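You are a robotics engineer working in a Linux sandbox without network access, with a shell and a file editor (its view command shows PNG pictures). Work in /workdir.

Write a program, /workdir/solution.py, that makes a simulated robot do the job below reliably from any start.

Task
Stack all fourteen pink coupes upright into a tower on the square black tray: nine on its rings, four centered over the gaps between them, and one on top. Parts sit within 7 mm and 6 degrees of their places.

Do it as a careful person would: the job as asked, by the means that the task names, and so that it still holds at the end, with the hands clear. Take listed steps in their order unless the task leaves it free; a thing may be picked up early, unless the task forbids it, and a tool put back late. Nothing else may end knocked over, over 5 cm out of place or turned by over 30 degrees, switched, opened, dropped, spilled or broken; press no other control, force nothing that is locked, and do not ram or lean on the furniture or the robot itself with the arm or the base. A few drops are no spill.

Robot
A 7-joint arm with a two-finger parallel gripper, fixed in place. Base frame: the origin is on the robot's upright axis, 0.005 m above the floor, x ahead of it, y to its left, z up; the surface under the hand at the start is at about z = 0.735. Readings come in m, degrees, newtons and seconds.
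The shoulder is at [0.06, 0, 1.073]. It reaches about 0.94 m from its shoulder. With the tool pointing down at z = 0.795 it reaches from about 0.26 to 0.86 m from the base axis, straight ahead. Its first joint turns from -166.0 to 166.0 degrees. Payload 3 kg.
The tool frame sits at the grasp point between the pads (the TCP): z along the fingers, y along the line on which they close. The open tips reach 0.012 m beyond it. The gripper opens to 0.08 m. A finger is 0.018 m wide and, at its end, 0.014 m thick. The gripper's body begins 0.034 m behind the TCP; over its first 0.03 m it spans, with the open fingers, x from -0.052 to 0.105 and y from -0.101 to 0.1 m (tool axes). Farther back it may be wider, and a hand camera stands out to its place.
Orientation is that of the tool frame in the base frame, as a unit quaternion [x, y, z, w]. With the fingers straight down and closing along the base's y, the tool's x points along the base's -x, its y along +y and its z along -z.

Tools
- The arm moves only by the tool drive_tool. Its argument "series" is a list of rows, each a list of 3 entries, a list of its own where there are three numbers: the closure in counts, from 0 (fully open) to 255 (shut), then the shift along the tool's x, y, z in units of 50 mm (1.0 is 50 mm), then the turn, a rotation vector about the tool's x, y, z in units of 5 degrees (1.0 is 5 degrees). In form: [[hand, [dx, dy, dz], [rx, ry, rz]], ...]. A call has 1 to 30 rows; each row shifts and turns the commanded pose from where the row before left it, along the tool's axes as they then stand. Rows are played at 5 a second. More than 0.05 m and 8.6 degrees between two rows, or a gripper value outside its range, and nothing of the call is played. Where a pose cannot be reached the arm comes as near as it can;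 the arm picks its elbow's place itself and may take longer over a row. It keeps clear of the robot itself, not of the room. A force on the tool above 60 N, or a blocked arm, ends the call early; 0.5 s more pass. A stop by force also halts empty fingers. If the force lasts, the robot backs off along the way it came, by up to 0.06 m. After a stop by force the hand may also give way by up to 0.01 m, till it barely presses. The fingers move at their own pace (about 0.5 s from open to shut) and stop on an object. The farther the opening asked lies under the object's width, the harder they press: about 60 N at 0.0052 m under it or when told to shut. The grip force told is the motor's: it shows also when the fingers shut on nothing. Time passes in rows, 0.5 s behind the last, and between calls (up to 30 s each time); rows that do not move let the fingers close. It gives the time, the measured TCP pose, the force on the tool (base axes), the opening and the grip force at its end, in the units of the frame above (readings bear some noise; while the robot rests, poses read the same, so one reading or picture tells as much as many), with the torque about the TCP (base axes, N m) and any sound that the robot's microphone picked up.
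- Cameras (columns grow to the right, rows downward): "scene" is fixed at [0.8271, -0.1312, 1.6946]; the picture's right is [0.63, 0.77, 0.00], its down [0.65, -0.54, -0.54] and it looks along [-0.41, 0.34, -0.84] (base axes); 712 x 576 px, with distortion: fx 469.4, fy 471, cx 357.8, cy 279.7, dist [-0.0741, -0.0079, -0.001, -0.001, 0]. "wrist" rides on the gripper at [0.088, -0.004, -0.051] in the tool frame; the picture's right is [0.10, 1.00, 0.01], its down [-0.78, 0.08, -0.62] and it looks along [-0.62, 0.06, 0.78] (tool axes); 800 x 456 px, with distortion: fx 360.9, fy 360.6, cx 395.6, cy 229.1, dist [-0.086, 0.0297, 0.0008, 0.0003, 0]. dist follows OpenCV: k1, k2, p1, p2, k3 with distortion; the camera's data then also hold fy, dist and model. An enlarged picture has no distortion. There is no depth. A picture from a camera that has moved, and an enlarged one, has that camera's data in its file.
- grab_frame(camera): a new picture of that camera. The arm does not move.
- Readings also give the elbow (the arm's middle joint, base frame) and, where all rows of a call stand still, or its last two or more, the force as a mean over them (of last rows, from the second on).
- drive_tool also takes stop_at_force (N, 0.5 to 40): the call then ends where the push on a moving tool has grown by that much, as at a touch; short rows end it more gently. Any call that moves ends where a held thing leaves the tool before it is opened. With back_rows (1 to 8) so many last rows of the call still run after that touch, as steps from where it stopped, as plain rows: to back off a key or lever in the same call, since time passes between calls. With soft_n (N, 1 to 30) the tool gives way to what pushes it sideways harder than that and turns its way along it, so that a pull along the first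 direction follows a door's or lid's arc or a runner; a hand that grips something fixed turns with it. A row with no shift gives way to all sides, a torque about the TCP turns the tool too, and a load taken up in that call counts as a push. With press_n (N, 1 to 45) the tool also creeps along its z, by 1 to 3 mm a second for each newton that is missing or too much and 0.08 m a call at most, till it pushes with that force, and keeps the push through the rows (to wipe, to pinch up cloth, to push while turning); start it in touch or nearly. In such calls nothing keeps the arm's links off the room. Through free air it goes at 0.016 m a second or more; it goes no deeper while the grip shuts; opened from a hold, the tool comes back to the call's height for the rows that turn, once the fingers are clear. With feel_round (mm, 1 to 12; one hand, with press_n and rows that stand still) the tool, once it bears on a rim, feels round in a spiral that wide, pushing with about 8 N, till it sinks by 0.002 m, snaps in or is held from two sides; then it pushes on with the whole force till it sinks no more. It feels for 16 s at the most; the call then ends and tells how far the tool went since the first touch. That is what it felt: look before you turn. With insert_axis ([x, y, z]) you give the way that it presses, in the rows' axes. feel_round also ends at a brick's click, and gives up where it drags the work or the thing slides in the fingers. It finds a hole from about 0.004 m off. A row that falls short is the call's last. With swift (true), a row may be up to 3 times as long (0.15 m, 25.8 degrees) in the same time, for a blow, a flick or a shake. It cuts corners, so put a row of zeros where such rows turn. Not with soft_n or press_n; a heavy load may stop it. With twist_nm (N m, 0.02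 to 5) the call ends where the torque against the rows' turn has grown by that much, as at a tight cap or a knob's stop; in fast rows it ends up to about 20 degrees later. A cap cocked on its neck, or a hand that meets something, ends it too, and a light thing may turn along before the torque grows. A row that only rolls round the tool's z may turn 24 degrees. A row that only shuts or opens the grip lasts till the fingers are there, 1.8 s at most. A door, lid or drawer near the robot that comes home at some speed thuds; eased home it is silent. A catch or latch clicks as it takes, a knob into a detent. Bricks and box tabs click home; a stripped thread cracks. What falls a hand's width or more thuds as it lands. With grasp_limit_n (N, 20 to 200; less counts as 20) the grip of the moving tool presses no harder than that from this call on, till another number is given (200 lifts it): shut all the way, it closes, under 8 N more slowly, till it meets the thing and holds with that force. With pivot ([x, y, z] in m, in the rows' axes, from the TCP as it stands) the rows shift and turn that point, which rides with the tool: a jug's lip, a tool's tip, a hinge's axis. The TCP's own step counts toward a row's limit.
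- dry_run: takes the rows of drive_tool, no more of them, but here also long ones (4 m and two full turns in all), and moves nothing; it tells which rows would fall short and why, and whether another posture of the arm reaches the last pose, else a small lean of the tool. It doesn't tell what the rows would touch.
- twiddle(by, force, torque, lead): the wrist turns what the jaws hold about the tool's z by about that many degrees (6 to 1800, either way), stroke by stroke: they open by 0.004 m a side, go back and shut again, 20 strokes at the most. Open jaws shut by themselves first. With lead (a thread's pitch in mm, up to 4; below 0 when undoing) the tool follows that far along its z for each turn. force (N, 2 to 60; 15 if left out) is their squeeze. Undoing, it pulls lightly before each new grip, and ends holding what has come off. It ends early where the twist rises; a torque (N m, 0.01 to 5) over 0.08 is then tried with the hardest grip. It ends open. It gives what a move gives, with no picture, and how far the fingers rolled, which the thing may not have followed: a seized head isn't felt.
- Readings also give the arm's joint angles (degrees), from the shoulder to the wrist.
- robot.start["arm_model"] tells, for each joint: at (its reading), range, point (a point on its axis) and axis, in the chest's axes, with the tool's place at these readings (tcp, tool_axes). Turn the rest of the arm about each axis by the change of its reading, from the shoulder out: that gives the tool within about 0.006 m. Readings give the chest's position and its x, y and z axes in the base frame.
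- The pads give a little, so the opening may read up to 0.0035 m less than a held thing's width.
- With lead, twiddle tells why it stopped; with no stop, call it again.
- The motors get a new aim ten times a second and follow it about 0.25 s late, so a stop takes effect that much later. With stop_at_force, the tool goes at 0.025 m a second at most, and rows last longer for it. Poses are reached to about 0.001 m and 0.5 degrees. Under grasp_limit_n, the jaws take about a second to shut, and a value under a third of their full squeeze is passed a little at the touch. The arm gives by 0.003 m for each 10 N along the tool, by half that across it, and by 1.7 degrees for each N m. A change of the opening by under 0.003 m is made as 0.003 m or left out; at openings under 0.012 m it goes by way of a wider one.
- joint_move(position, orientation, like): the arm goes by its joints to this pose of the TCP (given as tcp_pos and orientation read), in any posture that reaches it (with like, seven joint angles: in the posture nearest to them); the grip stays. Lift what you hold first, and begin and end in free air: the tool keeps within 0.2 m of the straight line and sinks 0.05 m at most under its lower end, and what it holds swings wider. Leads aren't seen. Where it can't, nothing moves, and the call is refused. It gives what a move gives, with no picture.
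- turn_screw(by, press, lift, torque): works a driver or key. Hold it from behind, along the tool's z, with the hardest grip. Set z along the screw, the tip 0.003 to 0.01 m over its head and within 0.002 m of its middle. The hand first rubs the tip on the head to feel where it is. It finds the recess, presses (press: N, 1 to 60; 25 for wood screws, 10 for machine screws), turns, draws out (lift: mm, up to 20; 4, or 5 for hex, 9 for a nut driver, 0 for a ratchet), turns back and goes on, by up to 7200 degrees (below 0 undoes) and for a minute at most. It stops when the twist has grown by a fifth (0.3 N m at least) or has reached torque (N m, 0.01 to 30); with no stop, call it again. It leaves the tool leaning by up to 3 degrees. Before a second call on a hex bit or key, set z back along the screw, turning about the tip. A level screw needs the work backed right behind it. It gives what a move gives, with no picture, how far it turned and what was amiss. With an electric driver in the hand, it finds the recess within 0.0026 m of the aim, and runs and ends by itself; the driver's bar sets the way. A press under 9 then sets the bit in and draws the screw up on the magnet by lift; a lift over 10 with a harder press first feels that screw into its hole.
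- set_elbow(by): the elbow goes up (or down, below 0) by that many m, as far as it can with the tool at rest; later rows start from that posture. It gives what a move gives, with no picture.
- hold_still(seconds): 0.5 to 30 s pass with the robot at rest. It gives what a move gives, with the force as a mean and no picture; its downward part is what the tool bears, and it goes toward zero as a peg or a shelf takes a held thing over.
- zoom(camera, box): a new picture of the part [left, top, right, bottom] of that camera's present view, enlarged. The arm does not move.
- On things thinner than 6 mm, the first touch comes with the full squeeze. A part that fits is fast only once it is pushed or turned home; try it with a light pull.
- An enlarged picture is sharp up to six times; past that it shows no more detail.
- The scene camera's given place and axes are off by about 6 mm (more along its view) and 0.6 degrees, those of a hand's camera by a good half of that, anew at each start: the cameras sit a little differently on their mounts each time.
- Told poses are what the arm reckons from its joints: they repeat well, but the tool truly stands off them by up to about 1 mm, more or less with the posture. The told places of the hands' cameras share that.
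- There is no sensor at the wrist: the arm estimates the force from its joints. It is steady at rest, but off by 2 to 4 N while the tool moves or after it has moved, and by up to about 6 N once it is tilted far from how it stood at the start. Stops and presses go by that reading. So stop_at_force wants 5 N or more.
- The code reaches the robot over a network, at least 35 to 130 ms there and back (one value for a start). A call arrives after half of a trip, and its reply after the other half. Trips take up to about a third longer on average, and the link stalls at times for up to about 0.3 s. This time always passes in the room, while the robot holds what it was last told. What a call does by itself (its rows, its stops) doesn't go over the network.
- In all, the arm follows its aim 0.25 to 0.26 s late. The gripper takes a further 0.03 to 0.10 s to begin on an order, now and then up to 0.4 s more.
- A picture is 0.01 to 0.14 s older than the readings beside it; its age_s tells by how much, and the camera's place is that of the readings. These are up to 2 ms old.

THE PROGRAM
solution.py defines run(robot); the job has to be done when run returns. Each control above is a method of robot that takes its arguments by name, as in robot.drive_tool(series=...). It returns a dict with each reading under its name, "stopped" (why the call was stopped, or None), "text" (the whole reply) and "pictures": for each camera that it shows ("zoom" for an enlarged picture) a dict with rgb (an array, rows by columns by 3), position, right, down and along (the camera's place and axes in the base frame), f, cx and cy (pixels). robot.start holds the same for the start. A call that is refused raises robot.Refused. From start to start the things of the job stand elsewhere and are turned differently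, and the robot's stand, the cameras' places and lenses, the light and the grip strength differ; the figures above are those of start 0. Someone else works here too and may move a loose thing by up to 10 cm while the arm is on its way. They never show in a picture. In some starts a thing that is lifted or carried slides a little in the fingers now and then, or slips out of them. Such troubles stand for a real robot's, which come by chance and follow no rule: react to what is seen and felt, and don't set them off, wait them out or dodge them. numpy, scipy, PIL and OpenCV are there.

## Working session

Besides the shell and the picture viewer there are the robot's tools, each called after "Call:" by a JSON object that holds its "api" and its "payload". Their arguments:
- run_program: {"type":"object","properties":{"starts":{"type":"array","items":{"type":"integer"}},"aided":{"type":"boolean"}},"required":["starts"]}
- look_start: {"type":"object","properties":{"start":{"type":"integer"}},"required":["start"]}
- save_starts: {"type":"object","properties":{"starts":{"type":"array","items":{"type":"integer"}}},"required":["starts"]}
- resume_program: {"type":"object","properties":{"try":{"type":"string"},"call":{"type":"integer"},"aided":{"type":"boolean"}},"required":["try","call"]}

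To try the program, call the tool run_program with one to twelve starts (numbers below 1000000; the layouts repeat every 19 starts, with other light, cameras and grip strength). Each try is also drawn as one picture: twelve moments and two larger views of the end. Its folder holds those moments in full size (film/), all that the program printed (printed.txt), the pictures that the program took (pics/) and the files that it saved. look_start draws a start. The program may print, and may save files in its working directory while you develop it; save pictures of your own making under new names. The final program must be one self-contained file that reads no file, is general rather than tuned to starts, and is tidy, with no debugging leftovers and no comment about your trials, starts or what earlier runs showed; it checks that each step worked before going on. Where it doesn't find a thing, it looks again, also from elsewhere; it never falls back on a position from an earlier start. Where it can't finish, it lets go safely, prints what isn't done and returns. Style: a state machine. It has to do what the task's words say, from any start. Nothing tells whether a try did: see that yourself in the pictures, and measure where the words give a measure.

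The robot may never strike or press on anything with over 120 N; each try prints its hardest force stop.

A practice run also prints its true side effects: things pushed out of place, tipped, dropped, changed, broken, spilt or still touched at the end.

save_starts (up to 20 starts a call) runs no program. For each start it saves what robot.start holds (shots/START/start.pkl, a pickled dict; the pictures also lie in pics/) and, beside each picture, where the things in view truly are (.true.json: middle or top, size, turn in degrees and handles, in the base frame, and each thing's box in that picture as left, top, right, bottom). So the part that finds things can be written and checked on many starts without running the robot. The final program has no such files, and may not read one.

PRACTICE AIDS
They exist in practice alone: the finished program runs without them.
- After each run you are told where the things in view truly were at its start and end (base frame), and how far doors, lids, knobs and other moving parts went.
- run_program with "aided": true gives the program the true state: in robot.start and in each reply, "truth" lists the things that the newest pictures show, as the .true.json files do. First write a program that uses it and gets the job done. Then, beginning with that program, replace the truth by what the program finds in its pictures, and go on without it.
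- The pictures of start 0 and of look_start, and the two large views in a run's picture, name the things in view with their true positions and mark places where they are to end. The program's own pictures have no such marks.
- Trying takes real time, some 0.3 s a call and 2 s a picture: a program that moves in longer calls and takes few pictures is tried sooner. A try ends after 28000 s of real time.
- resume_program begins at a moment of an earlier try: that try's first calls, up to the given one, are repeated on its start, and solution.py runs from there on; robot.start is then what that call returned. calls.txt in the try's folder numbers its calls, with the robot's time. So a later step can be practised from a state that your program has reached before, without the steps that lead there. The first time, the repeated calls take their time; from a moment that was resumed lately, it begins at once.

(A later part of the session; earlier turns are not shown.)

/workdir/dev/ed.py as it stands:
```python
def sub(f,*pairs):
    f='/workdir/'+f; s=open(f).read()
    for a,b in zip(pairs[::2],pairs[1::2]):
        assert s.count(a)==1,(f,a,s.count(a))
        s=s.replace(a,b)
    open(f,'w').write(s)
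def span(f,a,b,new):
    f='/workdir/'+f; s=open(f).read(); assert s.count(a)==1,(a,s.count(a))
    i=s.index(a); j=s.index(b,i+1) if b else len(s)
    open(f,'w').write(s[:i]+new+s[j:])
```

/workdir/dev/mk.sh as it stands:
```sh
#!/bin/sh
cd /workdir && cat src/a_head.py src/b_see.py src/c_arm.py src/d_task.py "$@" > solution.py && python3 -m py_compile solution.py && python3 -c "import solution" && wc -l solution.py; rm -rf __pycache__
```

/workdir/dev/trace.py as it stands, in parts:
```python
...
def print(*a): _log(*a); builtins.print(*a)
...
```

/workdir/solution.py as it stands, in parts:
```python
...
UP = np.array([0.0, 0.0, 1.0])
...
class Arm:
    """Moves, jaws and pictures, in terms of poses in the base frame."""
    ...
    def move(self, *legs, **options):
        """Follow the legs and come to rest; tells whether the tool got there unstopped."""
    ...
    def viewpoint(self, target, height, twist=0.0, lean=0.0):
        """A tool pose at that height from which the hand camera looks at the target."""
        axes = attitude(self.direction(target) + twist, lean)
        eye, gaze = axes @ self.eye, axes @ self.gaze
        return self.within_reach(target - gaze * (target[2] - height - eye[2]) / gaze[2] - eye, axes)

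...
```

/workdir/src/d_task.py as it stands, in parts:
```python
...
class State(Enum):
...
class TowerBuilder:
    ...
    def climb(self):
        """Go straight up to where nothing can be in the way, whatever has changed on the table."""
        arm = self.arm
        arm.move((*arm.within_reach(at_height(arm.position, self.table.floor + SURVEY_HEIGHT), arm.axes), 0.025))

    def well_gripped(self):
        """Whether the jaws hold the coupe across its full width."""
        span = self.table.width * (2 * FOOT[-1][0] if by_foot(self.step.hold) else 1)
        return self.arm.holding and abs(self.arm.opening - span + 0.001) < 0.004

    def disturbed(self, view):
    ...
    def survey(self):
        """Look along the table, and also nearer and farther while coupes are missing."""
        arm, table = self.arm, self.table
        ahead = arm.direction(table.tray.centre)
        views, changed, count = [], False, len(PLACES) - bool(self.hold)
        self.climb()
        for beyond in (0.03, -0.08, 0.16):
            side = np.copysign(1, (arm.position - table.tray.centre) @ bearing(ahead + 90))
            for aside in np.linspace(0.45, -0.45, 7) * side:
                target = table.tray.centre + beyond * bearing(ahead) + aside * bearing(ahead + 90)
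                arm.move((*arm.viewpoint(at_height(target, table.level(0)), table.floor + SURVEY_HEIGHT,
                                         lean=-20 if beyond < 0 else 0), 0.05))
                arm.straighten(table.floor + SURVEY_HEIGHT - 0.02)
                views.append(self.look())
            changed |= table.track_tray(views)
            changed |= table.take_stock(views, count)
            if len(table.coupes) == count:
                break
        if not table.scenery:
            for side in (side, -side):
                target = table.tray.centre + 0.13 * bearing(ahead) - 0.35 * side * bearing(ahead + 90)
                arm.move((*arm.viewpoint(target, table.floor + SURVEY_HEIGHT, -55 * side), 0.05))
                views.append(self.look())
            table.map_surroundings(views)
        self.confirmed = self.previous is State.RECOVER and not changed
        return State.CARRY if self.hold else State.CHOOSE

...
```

Call:
{"api": "run_program", "payload": {"starts": [100,101,102,103,104,105,106,107,108,109,110,111]}}

```text
start 100: the program ran to its end; ended at 567 s after 347 calls; force stops 0; side effects: none; picture: runs/029_start100/film.png
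truly, at the start (base frame, m): square drip tray middle [0.392, 0.353, 0.753], turned -43.0 degrees; tasting coupe middle [0.11, 0.68, 0.79], turned 68.0 degrees; tasting coupe middle [0.091, 0.603, 0.79], turned -107.0 degrees; tasting coupe middle [0.188, 0.644, 0.79], turned -139.0 degrees; tasting coupe middle [0.149, 0.558, 0.79], turned 10.0 degrees; tasting coupe middle [0.224, 0.574, 0.79], turned -53.0 degrees; tasting coupe middle [0.227, 0.48, 0.79], turned 108.0 degrees; tasting coupe middle [0.315, 0.519, 0.79], turned 150.0 degrees; tasting coupe middle [0.558, 0.236, 0.79], turned -25.0 degrees; tasting coupe middle [0.545, 0.164, 0.79], turned 176.0 degrees; tasting coupe middle [0.619, 0.183, 0.79], turned -76.0 degrees; tasting coupe middle [0.599, 0.104, 0.79], turned -139.0 degrees; tasting coupe middle [0.699, 0.134, 0.79], turned 129.0 degrees; tasting coupe middle [0.663, 0.07, 0.79], turned -14.0 degrees; tasting coupe middle [0.761, 0.091, 0.79], turned 59.0 degrees; serving tray middle [0.177, 0.578, 0.753], turned -45.0 degrees
truly, at the end (base frame, m): square drip tray middle [0.392, 0.353, 0.753], turned -43.0 degrees; tasting coupe middle [0.348, 0.351, 0.866], turned 73.0 degrees; tasting coupe middle [0.394, 0.264, 0.789], turned -148.0 degrees; tasting coupe middle [0.393, 0.353, 0.944], turned -140.0 degrees; tasting coupe middle [0.303, 0.35, 0.789], turned 90.0 degrees; tasting coupe middle [0.389, 0.442, 0.789], turned -23.0 degrees; tasting coupe middle [0.434, 0.398, 0.789], turned 108.0 degrees; tasting coupe middle [0.391, 0.352, 0.789], turned 150.0 degrees; tasting coupe middle [0.345, 0.396, 0.789], turned -15.0 degrees; tasting coupe middle [0.436, 0.311, 0.789], turned 167.0 degrees; tasting coupe middle [0.348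, 0.305, 0.789], turned -74.0 degrees; tasting coupe middle [0.48, 0.357, 0.789], turned -161.0 degrees; tasting coupe middle [0.436, 0.355, 0.866], turned 109.0 degrees; tasting coupe middle [0.391, 0.398, 0.866], turned -14.0 degrees; tasting coupe middle [0.393, 0.308, 0.866], turned 104.0 degrees
The tower stands.

start 101: the program ran to its end; ended at 670 s after 407 calls; force stops 0; side effects: none; picture: runs/029_start101/film.png
truly, at the start (base frame, m): square drip tray middle [0.466, 0.355, 0.753], turned -48.0 degrees; tasting coupe middle [0.167, 0.709, 0.79], turned -51.0 degrees; tasting coupe middle [0.165, 0.634, 0.79], turned -40.0 degrees; tasting coupe middle [0.238, 0.633, 0.79], turned -126.0 degrees; tasting coupe middle [0.222, 0.551, 0.79], turned 125.0 degrees; tasting coupe middle [0.288, 0.581, 0.79], turned -68.0 degrees; tasting coupe middle [0.281, 0.472, 0.79], turned -59.0 degrees; tasting coupe middle [0.362, 0.489, 0.79], turned -60.0 degrees; tasting coupe middle [0.671, 0.236, 0.79], turned -74.0 degrees; tasting coupe middle [0.622, 0.174, 0.79], turned 88.0 degrees; tasting coupe middle [0.727, 0.171, 0.79], turned -77.0 degrees; tasting coupe middle [0.669, 0.116, 0.79], turned -56.0 degrees; tasting coupe middle [0.755, 0.1, 0.79], turned -4.0 degrees; tasting coupe middle [0.742, 0.029, 0.79], turned -136.0 degrees; tasting coupe middle [0.817, 0.038, 0.79], turned 48.0 degrees; serving tray middle [0.253, 0.585, 0.753], turned -51.0 degrees
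truly, at the end (base frame, m): square drip tray middle [0.466, 0.355, 0.753], turned -48.0 degrees; tasting coupe middle [0.465, 0.309, 0.866], turned -7.0 degrees; tasting coupe middle [0.47, 0.4, 0.866], turned -40.0 degrees; tasting coupe middle [0.462, 0.267, 0.789], turned -81.0 degrees; tasting coupe middle [0.421, 0.313, 0.789], turned 125.0 degrees; tasting coupe middle [0.378, 0.358, 0.789], turned -115.0 degrees; tasting coupe middle [0.513, 0.397, 0.789], turned -59.0 degrees; tasting coupe middle [0.466, 0.355, 0.789], turned -61.0 degrees; tasting coupe middle [0.425, 0.4, 0.789], turned -144.0 degrees; tasting coupe middle [0.509, 0.309, 0.789], turned 2.0 degrees; tasting coupe middle [0.554, 0.35, 0.789], turned -137.0 degrees; tasting coupe middle [0.471, 0.444, 0.789], turned -11.0 degrees; tasting coupe middle [0.509, 0.353, 0.866], turned -59.0 degrees; tasting coupe middle [0.425, 0.358, 0.866], turned -124.0 degrees; tasting coupe middle [0.467, 0.355, 0.943], turned 48.0 degrees
The tower stands.

start 102: the program ran to its end; ended at 539 s after 323 calls; force stops 0; side effects: none; picture: runs/029_start102/film.png
truly, at the start (base frame, m): square drip tray middle [0.413, 0.348, 0.741], turned -41.0 degrees; tasting coupe middle [0.147, 0.698, 0.778], turned 19.0 degrees; tasting coupe middle [0.097, 0.608, 0.778], turned 118.0 degrees; tasting coupe middle [0.166, 0.624, 0.778], turned 64.0 degrees; tasting coupe middle [0.153, 0.547, 0.778], turned -41.0 degrees; tasting coupe middle [0.237, 0.556, 0.778], turned -147.0 degrees; tasting coupe middle [0.199, 0.491, 0.778], turned 45.0 degrees; tasting coupe middle [0.278, 0.489, 0.778], turned 128.0 degrees; tasting coupe middle [0.558, 0.193, 0.778], turned -51.0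 degrees; tasting coupe middle [0.515, 0.13, 0.778], turned 76.0 degrees; tasting coupe middle [0.608, 0.136, 0.778], turned 110.0 degrees; tasting coupe middle [0.585, 0.064, 0.778], turned -43.0 degrees; tasting coupe middle [0.669, 0.061, 0.778], turned 66.0 degrees; tasting coupe middle [0.664, -0.025, 0.778], turned -95.0 degrees; tasting coupe middle [0.735, -0.01, 0.778], turned 88.0 degrees; serving tray middle [0.179, 0.577, 0.741], turned -51.0 degrees
truly, at the end (base frame, m): square drip tray middle [0.413, 0.348, 0.741], turned -41.0 degrees; tasting coupe middle [0.413, 0.348, 0.927], turned 19.0 degrees; tasting coupe middle [0.456, 0.351, 0.852], turned 73.0 degrees; tasting coupe middle [0.418, 0.262, 0.777], turned 109.0 degrees; tasting coupe middle [0.326, 0.342, 0.777], turned -15.0 degrees; tasting coupe middle [0.458, 0.307, 0.777], turned 167.0 degrees; tasting coupe middle [0.407, 0.434, 0.777], turned 60.0 degrees; tasting coupe middle [0.453, 0.394, 0.777], turned 173.0 degrees; tasting coupe middle [0.367, 0.388, 0.777], turned -132.0 degrees; tasting coupe middle [0.412, 0.347, 0.777], turned 76.0 degrees; tasting coupe middle [0.372, 0.301, 0.777], turned 110.0 degrees; tasting coupe middle [0.499, 0.353, 0.777], turned -83.0 degrees; tasting coupe middle [0.411, 0.392, 0.852], turned 61.0 degrees; tasting coupe middle [0.37, 0.346, 0.852], turned -95.0 degrees; tasting coupe middle [0.417, 0.304, 0.852], turned 139.0 degrees
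The tower stands.

start 103: the program ran to its end; ended at 578 s after 339 calls; force stops 0; side effects: none; picture: runs/029_start103/film.png
truly, at the start (base frame, m): square drip tray middle [0.494, 0.509, 0.748], turned -38.0 degrees; tasting coupe middle [0.164, 0.782, 0.782], turned 51.0 degrees; tasting coupe middle [0.148, 0.685, 0.782], turned -110.0 degrees; tasting coupe middle [0.246, 0.742, 0.782], turned -124.0 degrees; tasting coupe middle [0.247, 0.621, 0.782], turned 113.0 degrees; tasting coupe middle [0.31, 0.657, 0.782], turned -2.0 degrees; tasting coupe middle [0.311, 0.571, 0.782], turned -114.0 degrees; tasting coupe middle [0.39, 0.627, 0.782], turned 39.0 degrees; tasting coupe middle [0.621, 0.396, 0.782], turned 130.0 degrees; tasting coupe middle [0.617, 0.305, 0.782], turned -49.0 degrees; tasting coupe middle [0.686, 0.329, 0.782], turned -42.0 degrees; tasting coupe middle [0.679, 0.247, 0.782], turned -67.0 degrees; tasting coupe middle [0.764, 0.263, 0.782], turned -32.0 degrees; tasting coupe middle [0.728, 0.199, 0.782], turned 89.0 degrees; tasting coupe middle [0.829, 0.208, 0.782], turned -144.0 degrees; serving tray middle [0.251, 0.674, 0.748], turned -38.0 degrees
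truly, at the end (base frame, m): square drip tray middle [0.494, 0.509, 0.748], turned -38.0 degrees; tasting coupe middle [0.499, 0.467, 0.852], turned 96.0 degrees; tasting coupe middle [0.49, 0.549, 0.852], turned -110.0 degrees; tasting coupe middle [0.454, 0.504, 0.852], turned -124.0 degrees; tasting coupe middle [0.575, 0.518, 0.781], turned 68.0 degrees; tasting coupe middle [0.54, 0.472, 0.781], turned 48.0 degrees; tasting coupe middle [0.448, 0.544, 0.781], turned -138.0 degrees; tasting coupe middle [0.494, 0.508, 0.781], turned 38.0 degrees; tasting coupe middle [0.529, 0.553, 0.781], turned 127.0 degrees; tasting coupe middle [0.457, 0.462, 0.781], turned -49.0 degrees; tasting coupe middle [0.485, 0.589, 0.781], turned 3.0 degrees; tasting coupe middle [0.413, 0.499, 0.781], turned -57.0 degrees; tasting coupe middle [0.503, 0.428, 0.781], turned -76.0 degrees; tasting coupe middle [0.533, 0.514, 0.852], turned 40.0 degrees; tasting coupe middle [0.495, 0.509, 0.923], turned -145.0 degrees
The tower stands.

start 104: the program ran to its end; ended at 538 s after 325 calls; force stops 0; side effects: none; picture: runs/029_start104/film.png
truly, at the start (base frame, m): square drip tray middle [0.522, 0.433, 0.739], turned -57.0 degrees; tasting coupe middle [0.251, 0.813, 0.776], turned 141.0 degrees; tasting coupe middle [0.203, 0.756, 0.776], turned 41.0 degrees; tasting coupe middle [0.285, 0.749, 0.776], turned 145.0 degrees; tasting coupe middle [0.262, 0.681, 0.776], turned 123.0 degrees; tasting coupe middle [0.357, 0.678, 0.776], turned 77.0 degrees; tasting coupe middle [0.324, 0.612, 0.776], turned -93.0 degrees; tasting coupe middle [0.413, 0.611, 0.776], turned -137.0 degrees; tasting coupe middle [0.642, 0.256, 0.776], turned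 174.0 degrees; tasting coupe middle [0.632, 0.181, 0.776], turned -14.0 degrees; tasting coupe middle [0.708, 0.213, 0.776], turned 180.0 degrees; tasting coupe middle [0.7, 0.125, 0.776], turned -22.0 degrees; tasting coupe middle [0.787, 0.138, 0.776], turned 54.0 degrees; tasting coupe middle [0.751, 0.07, 0.776], turned 113.0 degrees; tasting coupe middle [0.828, 0.075, 0.776], turned 104.0 degrees; serving tray middle [0.304, 0.699, 0.739], turned -47.0 degrees
truly, at the end (base frame, m): square drip tray middle [0.522, 0.433, 0.739], turned -57.0 degrees; tasting coupe middle [0.521, 0.433, 0.928], turned 131.0 degrees; tasting coupe middle [0.564, 0.423, 0.851], turned 81.0 degrees; tasting coupe middle [0.511, 0.39, 0.851], turned 70.0 degrees; tasting coupe middle [0.607, 0.416, 0.775], turned 157.0 degrees; tasting coupe middle [0.54, 0.519, 0.775], turned 112.0 degrees; tasting coupe middle [0.574, 0.466, 0.775], turned -93.0 degrees; tasting coupe middle [0.521, 0.433, 0.775], turned -138.0 degrees; tasting coupe middle [0.489, 0.484, 0.775], turned 169.0 degrees; tasting coupe middle [0.556, 0.38, 0.775], turned 27.0 degrees; tasting coupe middle [0.47, 0.399, 0.775], turned 179.0 degrees; tasting coupe middle [0.435, 0.451, 0.775], turned -22.0 degrees; tasting coupe middle [0.504, 0.347, 0.775], turned -26.0 degrees; tasting coupe middle [0.53, 0.475, 0.851], turned 114.0 degrees; tasting coupe middle [0.479, 0.441, 0.851], turned 104.0 degrees
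The tower stands.

start 105: the program ran to its end; ended at 637 s after 398 calls; force stops 0; side effects: none; picture: runs/029_start105/film.png
truly, at the start (base frame, m): square drip tray middle [0.473, 0.509, 0.74], turned -61.0 degrees; tasting coupe middle [0.114, 0.854, 0.776], turned 164.0 degrees; tasting coupe middle [0.078, 0.749, 0.776], turned -35.0 degrees; tasting coupe middle [0.154, 0.781, 0.776], turned 8.0 degrees; tasting coupe middle [0.146, 0.675, 0.776], turned 147.0 degrees; tasting coupe middle [0.214, 0.734, 0.776], turned -158.0 degrees; tasting coupe middle [0.218, 0.649, 0.776], turned 78.0 degrees; tasting coupe middle [0.301, 0.661, 0.776], turned -114.0 degrees; tasting coupe middle [0.617, 0.387, 0.776], turned 120.0 degrees; tasting coupe middle [0.596, 0.301, 0.776], turned 146.0 degrees; tasting coupe middle [0.666, 0.326, 0.776], turned -27.0 degrees; tasting coupe middle [0.646, 0.242, 0.776], turned 129.0 degrees; tasting coupe middle [0.735, 0.264, 0.776], turned -70.0 degrees; tasting coupe middle [0.684, 0.179, 0.776], turned -91.0 degrees; tasting coupe middle [0.793, 0.192, 0.776], turned -54.0 degrees
truly, at the end (base frame, m): square drip tray middle [0.473, 0.509, 0.74], turned -61.0 degrees; tasting coupe middle [0.473, 0.509, 0.916], turned 154.0 degrees; tasting coupe middle [0.433, 0.519, 0.845], turned -34.0 degrees; tasting coupe middle [0.46, 0.47, 0.845], turned -57.0 degrees; tasting coupe middle [0.394, 0.531, 0.774], turned 172.0 degrees; tasting coupe middle [0.45, 0.431, 0.774], turned 168.0 degrees; tasting coupe middle [0.421, 0.48, 0.774], turned 89.0 degrees; tasting coupe middle [0.523, 0.537, 0.774], turned -115.0 degrees; tasting coupe middle [0.472, 0.508, 0.774], turned 100.0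 degrees; tasting coupe middle [0.445, 0.558, 0.774], turned 156.0 degrees; tasting coupe middle [0.5, 0.456, 0.774], turned 8.0 degrees; tasting coupe middle [0.495, 0.586, 0.774], turned 134.0 degrees; tasting coupe middle [0.551, 0.485, 0.774], turned -45.0 degrees; tasting coupe middle [0.485, 0.549, 0.845], turned -91.0 degrees; tasting coupe middle [0.511, 0.496, 0.845], turned -24.0 degrees
The tower stands.

start 106: the program ran to its end; ended at 531 s after 322 calls; force stops 0; side effects: none; picture: runs/029_start106/film.png
truly, at the start (base frame, m): square drip tray middle [0.444, 0.344, 0.739], turned -52.0 degrees; tasting coupe middle [0.132, 0.724, 0.774], turned -158.0 degrees; tasting coupe middle [0.11, 0.656, 0.774], turned 37.0 degrees; tasting coupe middle [0.204, 0.675, 0.774], turned 42.0 degrees; tasting coupe middle [0.186, 0.604, 0.774], turned 87.0 degrees; tasting coupe middle [0.277, 0.6, 0.774], turned -61.0 degrees; tasting coupe middle [0.252, 0.538, 0.774], turned 14.0 degrees; tasting coupe middle [0.354, 0.547, 0.774], turned 52.0 degrees; tasting coupe middle [0.596, 0.198, 0.774], turned -74.0 degrees; tasting coupe middle [0.57, 0.112, 0.774], turned -9.0 degrees; tasting coupe middle [0.647, 0.14, 0.774], turned -42.0 degrees; tasting coupe middle [0.623, 0.069, 0.774], turned -140.0 degrees; tasting coupe middle [0.702, 0.089, 0.774], turned 55.0 degrees; tasting coupe middle [0.69, 0.003, 0.774], turned -106.0 degrees; tasting coupe middle [0.779, -0.008, 0.774], turned 97.0 degrees; serving tray middle [0.663, 0.085, 0.739], turned -48.0 degrees
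truly, at the end (base frame, m): square drip tray middle [0.444, 0.345, 0.739], turned -52.0 degrees; tasting coupe middle [0.444, 0.345, 0.918], turned -157.0 degrees; tasting coupe middle [0.403, 0.35, 0.846], turned 37.0 degrees; tasting coupe middle [0.449, 0.387, 0.846], turned 42.0 degrees; tasting coupe middle [0.434, 0.262, 0.774], turned 37.0 degrees; tasting coupe middle [0.398, 0.308, 0.774], turned -61.0 degrees; tasting coupe middle [0.408, 0.391, 0.774], turned 58.0 degrees; tasting coupe middle [0.443, 0.344, 0.774], turned 52.0 degrees; tasting coupe middle [0.49, 0.381, 0.774], turned -104.0 degrees; tasting coupe middle [0.481, 0.298, 0.774], turned 72.0 degrees; tasting coupe middle [0.526, 0.334, 0.774], turned 29.0 degrees; tasting coupe middle [0.454, 0.427, 0.774], turned -100.0 degrees; tasting coupe middle [0.361, 0.354, 0.774], turned 96.0 degrees; tasting coupe middle [0.485, 0.338, 0.846], turned -61.0 degrees; tasting coupe middle [0.438, 0.304, 0.846], turned 46.0 degrees
The tower stands.

start 107: the program ran to its end; ended at 627 s after 388 calls; force stops 0; side effects: none; picture: runs/029_start107/film.png
truly, at the start (base frame, m): square drip tray middle [0.465, 0.449, 0.751], turned -53.0 degrees; tasting coupe middle [0.214, 0.846, 0.789], turned -120.0 degrees; tasting coupe middle [0.179, 0.763, 0.789], turned 49.0 degrees; tasting coupe middle [0.256, 0.778, 0.789], turned -97.0 degrees; tasting coupe middle [0.239, 0.698, 0.789], turned 130.0 degrees; tasting coupe middle [0.328, 0.724, 0.789], turned 103.0 degrees; tasting coupe middle [0.308, 0.64, 0.789], turned 80.0 degrees; tasting coupe middle [0.393, 0.667, 0.789], turned 91.0 degrees; tasting coupe middle [0.642, 0.314, 0.789], turned 108.0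 degrees; tasting coupe middle [0.605, 0.252, 0.789], turned -103.0 degrees; tasting coupe middle [0.694, 0.234, 0.789], turned 161.0 degrees; tasting coupe middle [0.644, 0.16, 0.789], turned 22.0 degrees; tasting coupe middle [0.735, 0.154, 0.789], turned -148.0 degrees; tasting coupe middle [0.674, 0.084, 0.789], turned 79.0 degrees; tasting coupe middle [0.76, 0.081, 0.789], turned -35.0 degrees; serving tray middle [0.675, 0.192, 0.751], turned -64.0 degrees
truly, at the end (base frame, m): square drip tray middle [0.465, 0.449, 0.751], turned -53.0 degrees; tasting coupe middle [0.465, 0.45, 0.945], turned -119.0 degrees; tasting coupe middle [0.471, 0.495, 0.867], turned 49.0 degrees; tasting coupe middle [0.458, 0.404, 0.867], turned -172.0 degrees; tasting coupe middle [0.476, 0.539, 0.788], turned 67.0 degrees; tasting coupe middle [0.509, 0.443, 0.867], turned 143.0 degrees; tasting coupe middle [0.425, 0.5, 0.788], turned 121.0 degrees; tasting coupe middle [0.503, 0.398, 0.788], turned 101.0 degrees; tasting coupe middle [0.464, 0.451, 0.788], turned 108.0 degrees; tasting coupe middle [0.516, 0.488, 0.788], turned -103.0 degrees; tasting coupe middle [0.414, 0.41, 0.788], turned -173.0 degrees; tasting coupe middle [0.555, 0.438, 0.788], turned 51.0 degrees; tasting coupe middle [0.375, 0.461, 0.788], turned 148.0 degrees; tasting coupe middle [0.452, 0.36, 0.788], turned 25.0 degrees; tasting coupe middle [0.421, 0.455, 0.867], turned -35.0 degrees
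The tower stands.

start 108: the program ran to its end; ended at 550 s after 340 calls; force stops 0; side effects: none; picture: runs/029_start108/film.png
truly, at the start (base frame, m): square drip tray middle [0.414, 0.295, 0.754], turned -55.0 degrees; tasting coupe middle [0.156, 0.672, 0.793], turned 89.0 degrees; tasting coupe middle [0.101, 0.604, 0.793], turned 14.0 degrees; tasting coupe middle [0.211, 0.616, 0.793], turned 73.0 degrees; tasting coupe middle [0.168, 0.515, 0.793], turned -160.0 degrees; tasting coupe middle [0.252, 0.532, 0.793], turned -11.0 degrees; tasting coupe middle [0.227, 0.457, 0.793], turned -141.0 degrees; tasting coupe middle [0.319, 0.476, 0.793], turned -77.0 degrees; tasting coupe middle [0.577, 0.141, 0.793], turned -97.0 degrees; tasting coupe middle [0.55, 0.058, 0.793], turned -54.0 degrees; tasting coupe middle [0.63, 0.057, 0.793], turned 163.0 degrees; tasting coupe middle [0.605, -0.03, 0.793], turned 174.0 degrees; tasting coupe middle [0.685, 0.002, 0.793], turned 39.0 degrees; tasting coupe middle [0.675, -0.095, 0.793], turned 94.0 degrees; tasting coupe middle [0.767, -0.036, 0.793], turned 169.0 degrees; serving tray middle [0.632, 0.013, 0.754], turned -44.0 degrees
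truly, at the end (base frame, m): square drip tray middle [0.414, 0.295, 0.754], turned -55.0 degrees; tasting coupe middle [0.406, 0.249, 0.872], turned 68.0 degrees; tasting coupe middle [0.423, 0.34, 0.872], turned 14.0 degrees; tasting coupe middle [0.415, 0.296, 0.952], turned 73.0 degrees; tasting coupe middle [0.43, 0.384, 0.792], turned -120.0 degrees; tasting coupe middle [0.36, 0.257, 0.792], turned -10.0 degrees; tasting coupe middle [0.451, 0.241, 0.792], turned -117.0 degrees; tasting coupe middle [0.414, 0.294, 0.792], turned -63.0 degrees; tasting coupe middle [0.467, 0.331, 0.792], turned -97.0 degrees; tasting coupe middle [0.378, 0.346, 0.792], turned -9.0 degrees; tasting coupe middle [0.505, 0.279, 0.792], turned 148.0 degrees; tasting coupe middle [0.324, 0.31, 0.792], turned 124.0 degrees; tasting coupe middle [0.399, 0.205, 0.792], turned -11.0 degrees; tasting coupe middle [0.46, 0.285, 0.872], turned 140.0 degrees; tasting coupe middle [0.369, 0.302, 0.872], turned 169.0 degrees
The tower stands.

start 109: the program ran to its end; ended at 930 s after 563 calls; force stops 0; side effects: none; picture: runs/029_start109/film.png
truly, at the start (base frame, m): square drip tray middle [0.491, 0.477, 0.754], turned -31.0 degrees; tasting coupe middle [0.102, 0.78, 0.792], turned -122.0 degrees; tasting coupe middle [0.109, 0.697, 0.792], turned 77.0 degrees; tasting coupe middle [0.166, 0.741, 0.792], turned -102.0 degrees; tasting coupe middle [0.177, 0.668, 0.792], turned -86.0 degrees; tasting coupe middle [0.269, 0.685, 0.792], turned -121.0 degrees; tasting coupe middle [0.231, 0.606, 0.792], turned 5.0 degrees; tasting coupe middle [0.334, 0.639, 0.792], turned -91.0 degrees; tasting coupe middle [0.684, 0.332, 0.792], turned 46.0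 degrees; tasting coupe middle [0.628, 0.257, 0.792], turned 124.0 degrees; tasting coupe middle [0.733, 0.247, 0.792], turned -176.0 degrees; tasting coupe middle [0.682, 0.183, 0.792], turned -49.0 degrees; tasting coupe middle [0.795, 0.204, 0.792], turned 96.0 degrees; tasting coupe middle [0.752, 0.118, 0.792], turned 32.0 degrees; tasting coupe middle [0.84, 0.115, 0.792], turned -68.0 degrees
truly, at the end (base frame, m): square drip tray middle [0.491, 0.477, 0.754], turned -31.0 degrees; tasting coupe middle [0.448, 0.467, 0.871], turned -120.0 degrees; tasting coupe middle [0.48, 0.522, 0.871], turned 77.0 degrees; tasting coupe middle [0.536, 0.489, 0.871], turned -11.0 degrees; tasting coupe middle [0.513, 0.388, 0.791], turned -91.0 degrees; tasting coupe middle [0.546, 0.445, 0.791], turned -161.0 degrees; tasting coupe middle [0.458, 0.422, 0.791], turned -21.0 degrees; tasting coupe middle [0.491, 0.477, 0.791], turned 52.0 degrees; tasting coupe middle [0.435, 0.511, 0.791], turned 84.0 degrees; tasting coupe middle [0.58, 0.499, 0.791], turned 180.0 degrees; tasting coupe middle [0.468, 0.566, 0.791], turned 7.0 degrees; tasting coupe middle [0.403, 0.454, 0.791], turned 151.0 degrees; tasting coupe middle [0.491, 0.477, 0.951], turned 64.0 degrees; tasting coupe middle [0.503, 0.431, 0.871], turned -12.0 degrees
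The tower stands.

start 110: the program ran to its end; ended at 565 s after 319 calls; force stops 0; side effects: none; picture: runs/029_start110/film.png
truly, at the start (base frame, m): square drip tray middle [0.543, 0.353, 0.745], turned -54.0 degrees; tasting coupe middle [0.201, 0.696, 0.784], turned -92.0 degrees; tasting coupe middle [0.149, 0.606, 0.784], turned 164.0 degrees; tasting coupe middle [0.248, 0.628, 0.784], turned 71.0 degrees; tasting coupe middle [0.22, 0.54, 0.784], turned -14.0 degrees; tasting coupe middle [0.305, 0.566, 0.784], turned 128.0 degrees; tasting coupe middle [0.296, 0.457, 0.784], turned -169.0 degrees; tasting coupe middle [0.37, 0.482, 0.784], turned 7.0 degrees; tasting coupe middle [0.694, 0.223, 0.784], turned -31.0 degrees; tasting coupe middle [0.643, 0.159, 0.784], turned -132.0 degrees; tasting coupe middle [0.743, 0.164, 0.784], turned 97.0 degrees; tasting coupe middle [0.723, 0.06, 0.784], turned -105.0 degrees; tasting coupe middle [0.807, 0.075, 0.784], turned 138.0 degrees; tasting coupe middle [0.775, 0.002, 0.784], turned -109.0 degrees; tasting coupe middle [0.853, 0.001, 0.784], turned 103.0 degrees; serving tray middle [0.738, 0.095, 0.746], turned -52.0 degrees
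truly, at the end (base frame, m): square drip tray middle [0.543, 0.353, 0.745], turned -54.0 degrees; tasting coupe middle [0.535, 0.308, 0.862], turned -137.0 degrees; tasting coupe middle [0.497, 0.361, 0.862], turned 165.0 degrees; tasting coupe middle [0.589, 0.345, 0.862], turned 91.0 degrees; tasting coupe middle [0.633, 0.339, 0.783], turned 35.0 degrees; tasting coupe middle [0.556, 0.443, 0.783], turned 103.0 degrees; tasting coupe middle [0.581, 0.3, 0.783], turned -118.0 degrees; tasting coupe middle [0.542, 0.352, 0.783], turned 7.0 degrees; tasting coupe middle [0.506, 0.404, 0.783], turned 54.0 degrees; tasting coupe middle [0.596, 0.392, 0.783], turned -132.0 degrees; tasting coupe middle [0.489, 0.314, 0.783], turned 101.0 degrees; tasting coupe middle [0.451, 0.367, 0.783], turned -120.0 degrees; tasting coupe middle [0.527, 0.262, 0.783], turned 73.0 degrees; tasting coupe middle [0.55, 0.398, 0.862], turned -109.0 degrees; tasting coupe middle [0.545, 0.354, 0.942], turned 108.0 degrees
The tower stands.

start 111: the program ran to its end; ended at 518 s after 320 calls; force stops 0; side effects: none; picture: runs/029_start111/film.png
truly, at the start (base frame, m): square drip tray middle [0.362, 0.358, 0.745], turned -61.0 degrees; tasting coupe middle [0.034, 0.677, 0.781], turned -177.0 degrees; tasting coupe middle [0.021, 0.573, 0.781], turned -112.0 degrees; tasting coupe middle [0.089, 0.61, 0.781], turned 56.0 degrees; tasting coupe middle [0.072, 0.527, 0.781], turned 107.0 degrees; tasting coupe middle [0.142, 0.556, 0.781], turned 78.0 degrees; tasting coupe middle [0.142, 0.488, 0.781], turned -17.0 degrees; tasting coupe middle [0.239, 0.518, 0.781], turned 53.0 degrees; tasting coupe middle [0.5, 0.213, 0.781], turned 71.0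 degrees; tasting coupe middle [0.516, 0.136, 0.781], turned -125.0 degrees; tasting coupe middle [0.58, 0.188, 0.781], turned 24.0 degrees; tasting coupe middle [0.576, 0.087, 0.781], turned 75.0 degrees; tasting coupe middle [0.662, 0.137, 0.781], turned -148.0 degrees; tasting coupe middle [0.672, 0.067, 0.781], turned 77.0 degrees; tasting coupe middle [0.746, 0.078, 0.781], turned 97.0 degrees; gold z letter middle [0.368, 0.591, 0.772], turned -68.0 degrees
truly, at the end (base frame, m): square drip tray middle [0.362, 0.358, 0.745], turned -61.0 degrees; tasting coupe middle [0.351, 0.318, 0.852], turned 119.0 degrees; tasting coupe middle [0.402, 0.344, 0.852], turned -82.0 degrees; tasting coupe middle [0.283, 0.38, 0.78], turned -8.0 degrees; tasting coupe middle [0.373, 0.397, 0.852], turned 66.0 degrees; tasting coupe middle [0.384, 0.436, 0.78], turned 72.0 degrees; tasting coupe middle [0.391, 0.306, 0.78], turned -22.0 degrees; tasting coupe middle [0.413, 0.385, 0.78], turned 53.0 degrees; tasting coupe middle [0.362, 0.357, 0.78], turned 71.0 degrees; tasting coupe middle [0.312, 0.328, 0.78], turned -95.0 degrees; tasting coupe middle [0.333, 0.407, 0.78], turned 54.0 degrees; tasting coupe middle [0.442, 0.335, 0.78], turned 10.0 degrees; tasting coupe middle [0.34, 0.276, 0.78], turned 147.0 degrees; tasting coupe middle [0.322, 0.368, 0.852], turned 77.0 degrees; tasting coupe middle [0.363, 0.358, 0.924], turned 97.0 degrees
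The tower stands.
```

```bash
cd /workdir/runs; ls 029_start109 029_start109/film; head -5 029_start109/calls.txt | cut -c1-250; for d in 029_*; do echo "== $d"; grep -i -E "left the tool|thud|blocked|refus|reach" $d/calls.txt | grep -v dry_run | cut -c1-200; done
```

```text
029_start109:
calls.txt
film
film.png
pics
printed.txt
solution.py

029_start109/film:
00_0s.png
01_36s.png
02_70s.png
03_104s.png
04_152s.png
05_222s.png
06_280s.png
07_386s.png
08_547s.png
09_728s.png
10_808s.png
11_930s.png
1 1.0 s drive_tool
2 1.0 s grab_frame
3 6.0 s drive_tool
4 6.0 s grab_frame
5 9.6 s drive_tool
== 029_start100
== 029_start101
== 029_start102
== 029_start103
== 029_start104
== 029_start105
== 029_start106
== 029_start107
== 029_start108
== 029_start109
== 029_start110
== 029_start111
```

View /workdir/runs/029_start109/film.png

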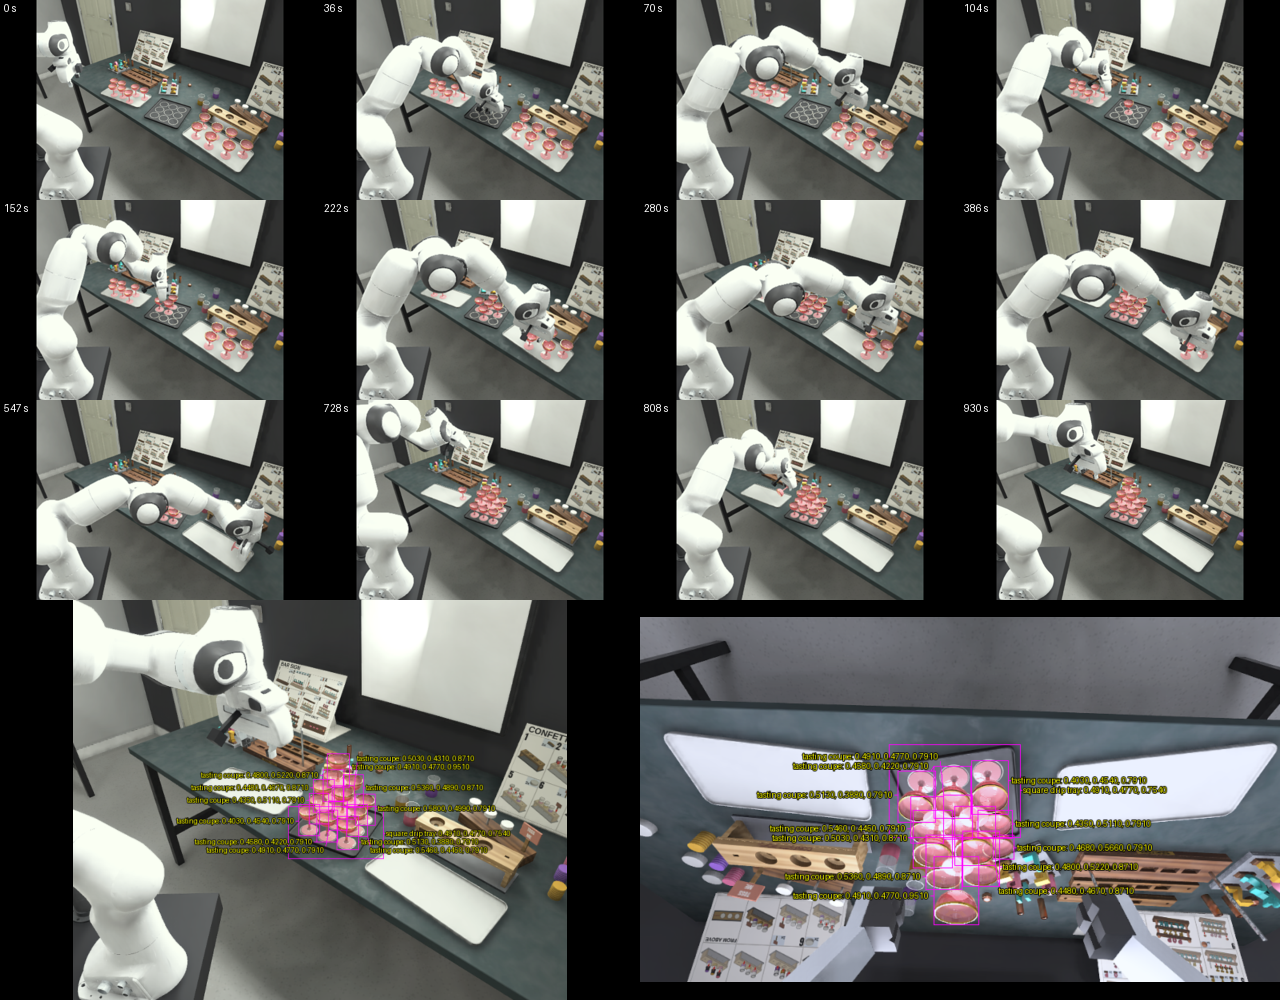

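```bash
cd /workdir; cp solution.py dev/solution_029.py; cp -r src dev/src_029; cat > dev/peek.py <<'E'


def run(robot):
    robot.start['pictures']=robot.grab_frame(camera='wrist')['pictures']
    arm=Arm(robot); seen={}
    c=np.array([t for t in robot.grab_frame(camera='scene')['truth'] if t['name']=='square drip tray'][0]['centre'])
    for twist,lean in ((90,10),(170,10),(90,0),(0,0),(-95,10)):
        arm.move((*arm.viewpoint(c+.07*UP,c[2]+.37,twist,lean),.04))
        for t in robot.grab_frame(camera='wrist')['truth']:
            if t['name']=='tasting coupe': seen[tuple(t['centre'])]=t['tilt']
    print(len(seen),sorted(seen.items(),key=lambda k:k[0][::-1]))
E
dev/mk.sh dev/peek.py
```

```text
1468 solution.py
```

Call:
{"api": "resume_program", "payload": {"try": "029_start109", "call": 563, "aided": true}}

```text
start 109: the program ran to its end; ended at 946 s after 12 calls; force stops 0; side effects: none; picture: runs/030_start109/film.png
truly, at the start (base frame, m): square drip tray middle [0.491, 0.477, 0.754], turned -31.0 degrees; tasting coupe middle [0.102, 0.78, 0.792], turned -122.0 degrees; tasting coupe middle [0.109, 0.697, 0.792], turned 77.0 degrees; tasting coupe middle [0.166, 0.741, 0.792], turned -102.0 degrees; tasting coupe middle [0.177, 0.668, 0.792], turned -86.0 degrees; tasting coupe middle [0.269, 0.685, 0.792], turned -121.0 degrees; tasting coupe middle [0.231, 0.606, 0.792], turned 5.0 degrees; tasting coupe middle [0.334, 0.639, 0.792], turned -91.0 degrees; tasting coupe middle [0.684, 0.332, 0.792], turned 46.0 degrees; tasting coupe middle [0.628, 0.257, 0.792], turned 124.0 degrees; tasting coupe middle [0.733, 0.247, 0.792], turned -176.0 degrees; tasting coupe middle [0.682, 0.183, 0.792], turned -49.0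 degrees; tasting coupe middle [0.795, 0.204, 0.792], turned 96.0 degrees; tasting coupe middle [0.752, 0.118, 0.792], turned 32.0 degrees; tasting coupe middle [0.84, 0.115, 0.792], turned -68.0 degrees
truly, at the end (base frame, m): square drip tray middle [0.491, 0.477, 0.754], turned -31.0 degrees; tasting coupe middle [0.448, 0.467, 0.871], turned -120.0 degrees; tasting coupe middle [0.48, 0.522, 0.871], turned 77.0 degrees; tasting coupe middle [0.536, 0.489, 0.871], turned -11.0 degrees; tasting coupe middle [0.513, 0.388, 0.791], turned -91.0 degrees; tasting coupe middle [0.546, 0.445, 0.791], turned -161.0 degrees; tasting coupe middle [0.458, 0.422, 0.791], turned -21.0 degrees; tasting coupe middle [0.523, 0.533, 0.791], turned -59.0 degrees; tasting coupe middle [0.491, 0.477, 0.791], turned 52.0 degrees; tasting coupe middle [0.435, 0.511, 0.791], turned 84.0 degrees; tasting coupe middle [0.58, 0.499, 0.791], turned 180.0 degrees; tasting coupe middle [0.468, 0.566, 0.791], turned 7.0 degrees; tasting coupe middle [0.403, 0.454, 0.791], turned 151.0 degrees; tasting coupe middle [0.491, 0.477, 0.951], turned 64.0 degrees; tasting coupe middle [0.503, 0.431, 0.871], turned -12.0 degrees; teal l letter middle [0.468, 0.703, 0.783], turned -9.0 degrees
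14 [((0.513, 0.388, 0.791), 0), ((0.458, 0.422, 0.791), 0), ((0.546, 0.445, 0.791), 0), ((0.403, 0.454, 0.791), 0), ((0.491, 0.477, 0.791), 0), ((0.58, 0.499, 0.791), 0), ((0.435, 0.511, 0.791), 0), ((0.523, 0.533, 0.791), 0), ((0.468, 0.566, 0.791), 0), ((0.503, 0.431, 0.871), 0), ((0.448, 0.467, 0.871), 0), ((0.536, 0.489, 0.871), 0), ((0.48, 0.522, 0.871), 0), ((0.491, 0.477, 0.951), 0)]
```

```bash
cd /workdir/dev; cat > e4.py <<'E'
from ed import *
D='src/d_task.py'
sub(D,'''        self.confirmed = self.previous is State.RECOVER and not changed
''','''        tipped = sum(not coupe.upright for coupe in table.coupes)
        if tipped or len(table.coupes) < count:
            print(f"Coupes tipped over: {tipped}; not found: {count - len(table.coupes)}.")
        self.confirmed = self.previous is State.RECOVER and not changed
''','''        arm = self.arm
        self.planner.setbacks.append(self.step.pose)
''','''        arm = self.arm
        if self.hold and not arm.holding:
            trouble = "the coupe has left the fingers"
        else:
            trouble = "the move was stopped" if arm.reply["stopped"] else "things are not as expected"
        print(f"In state {self.previous.name} {trouble}; looking again.")
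        self.planner.setbacks.append(self.step.pose)
''')
E
python e4.py; cd ..; dev/mk.sh; python -c "import solution"; rm -rf __pycache__; tail -5 solution.py; awk 'length>120{print FNR}' solution.py
```

```text
1465 solution.py
        return State.DONE


def run(robot):
    TowerBuilder(robot).run()
```

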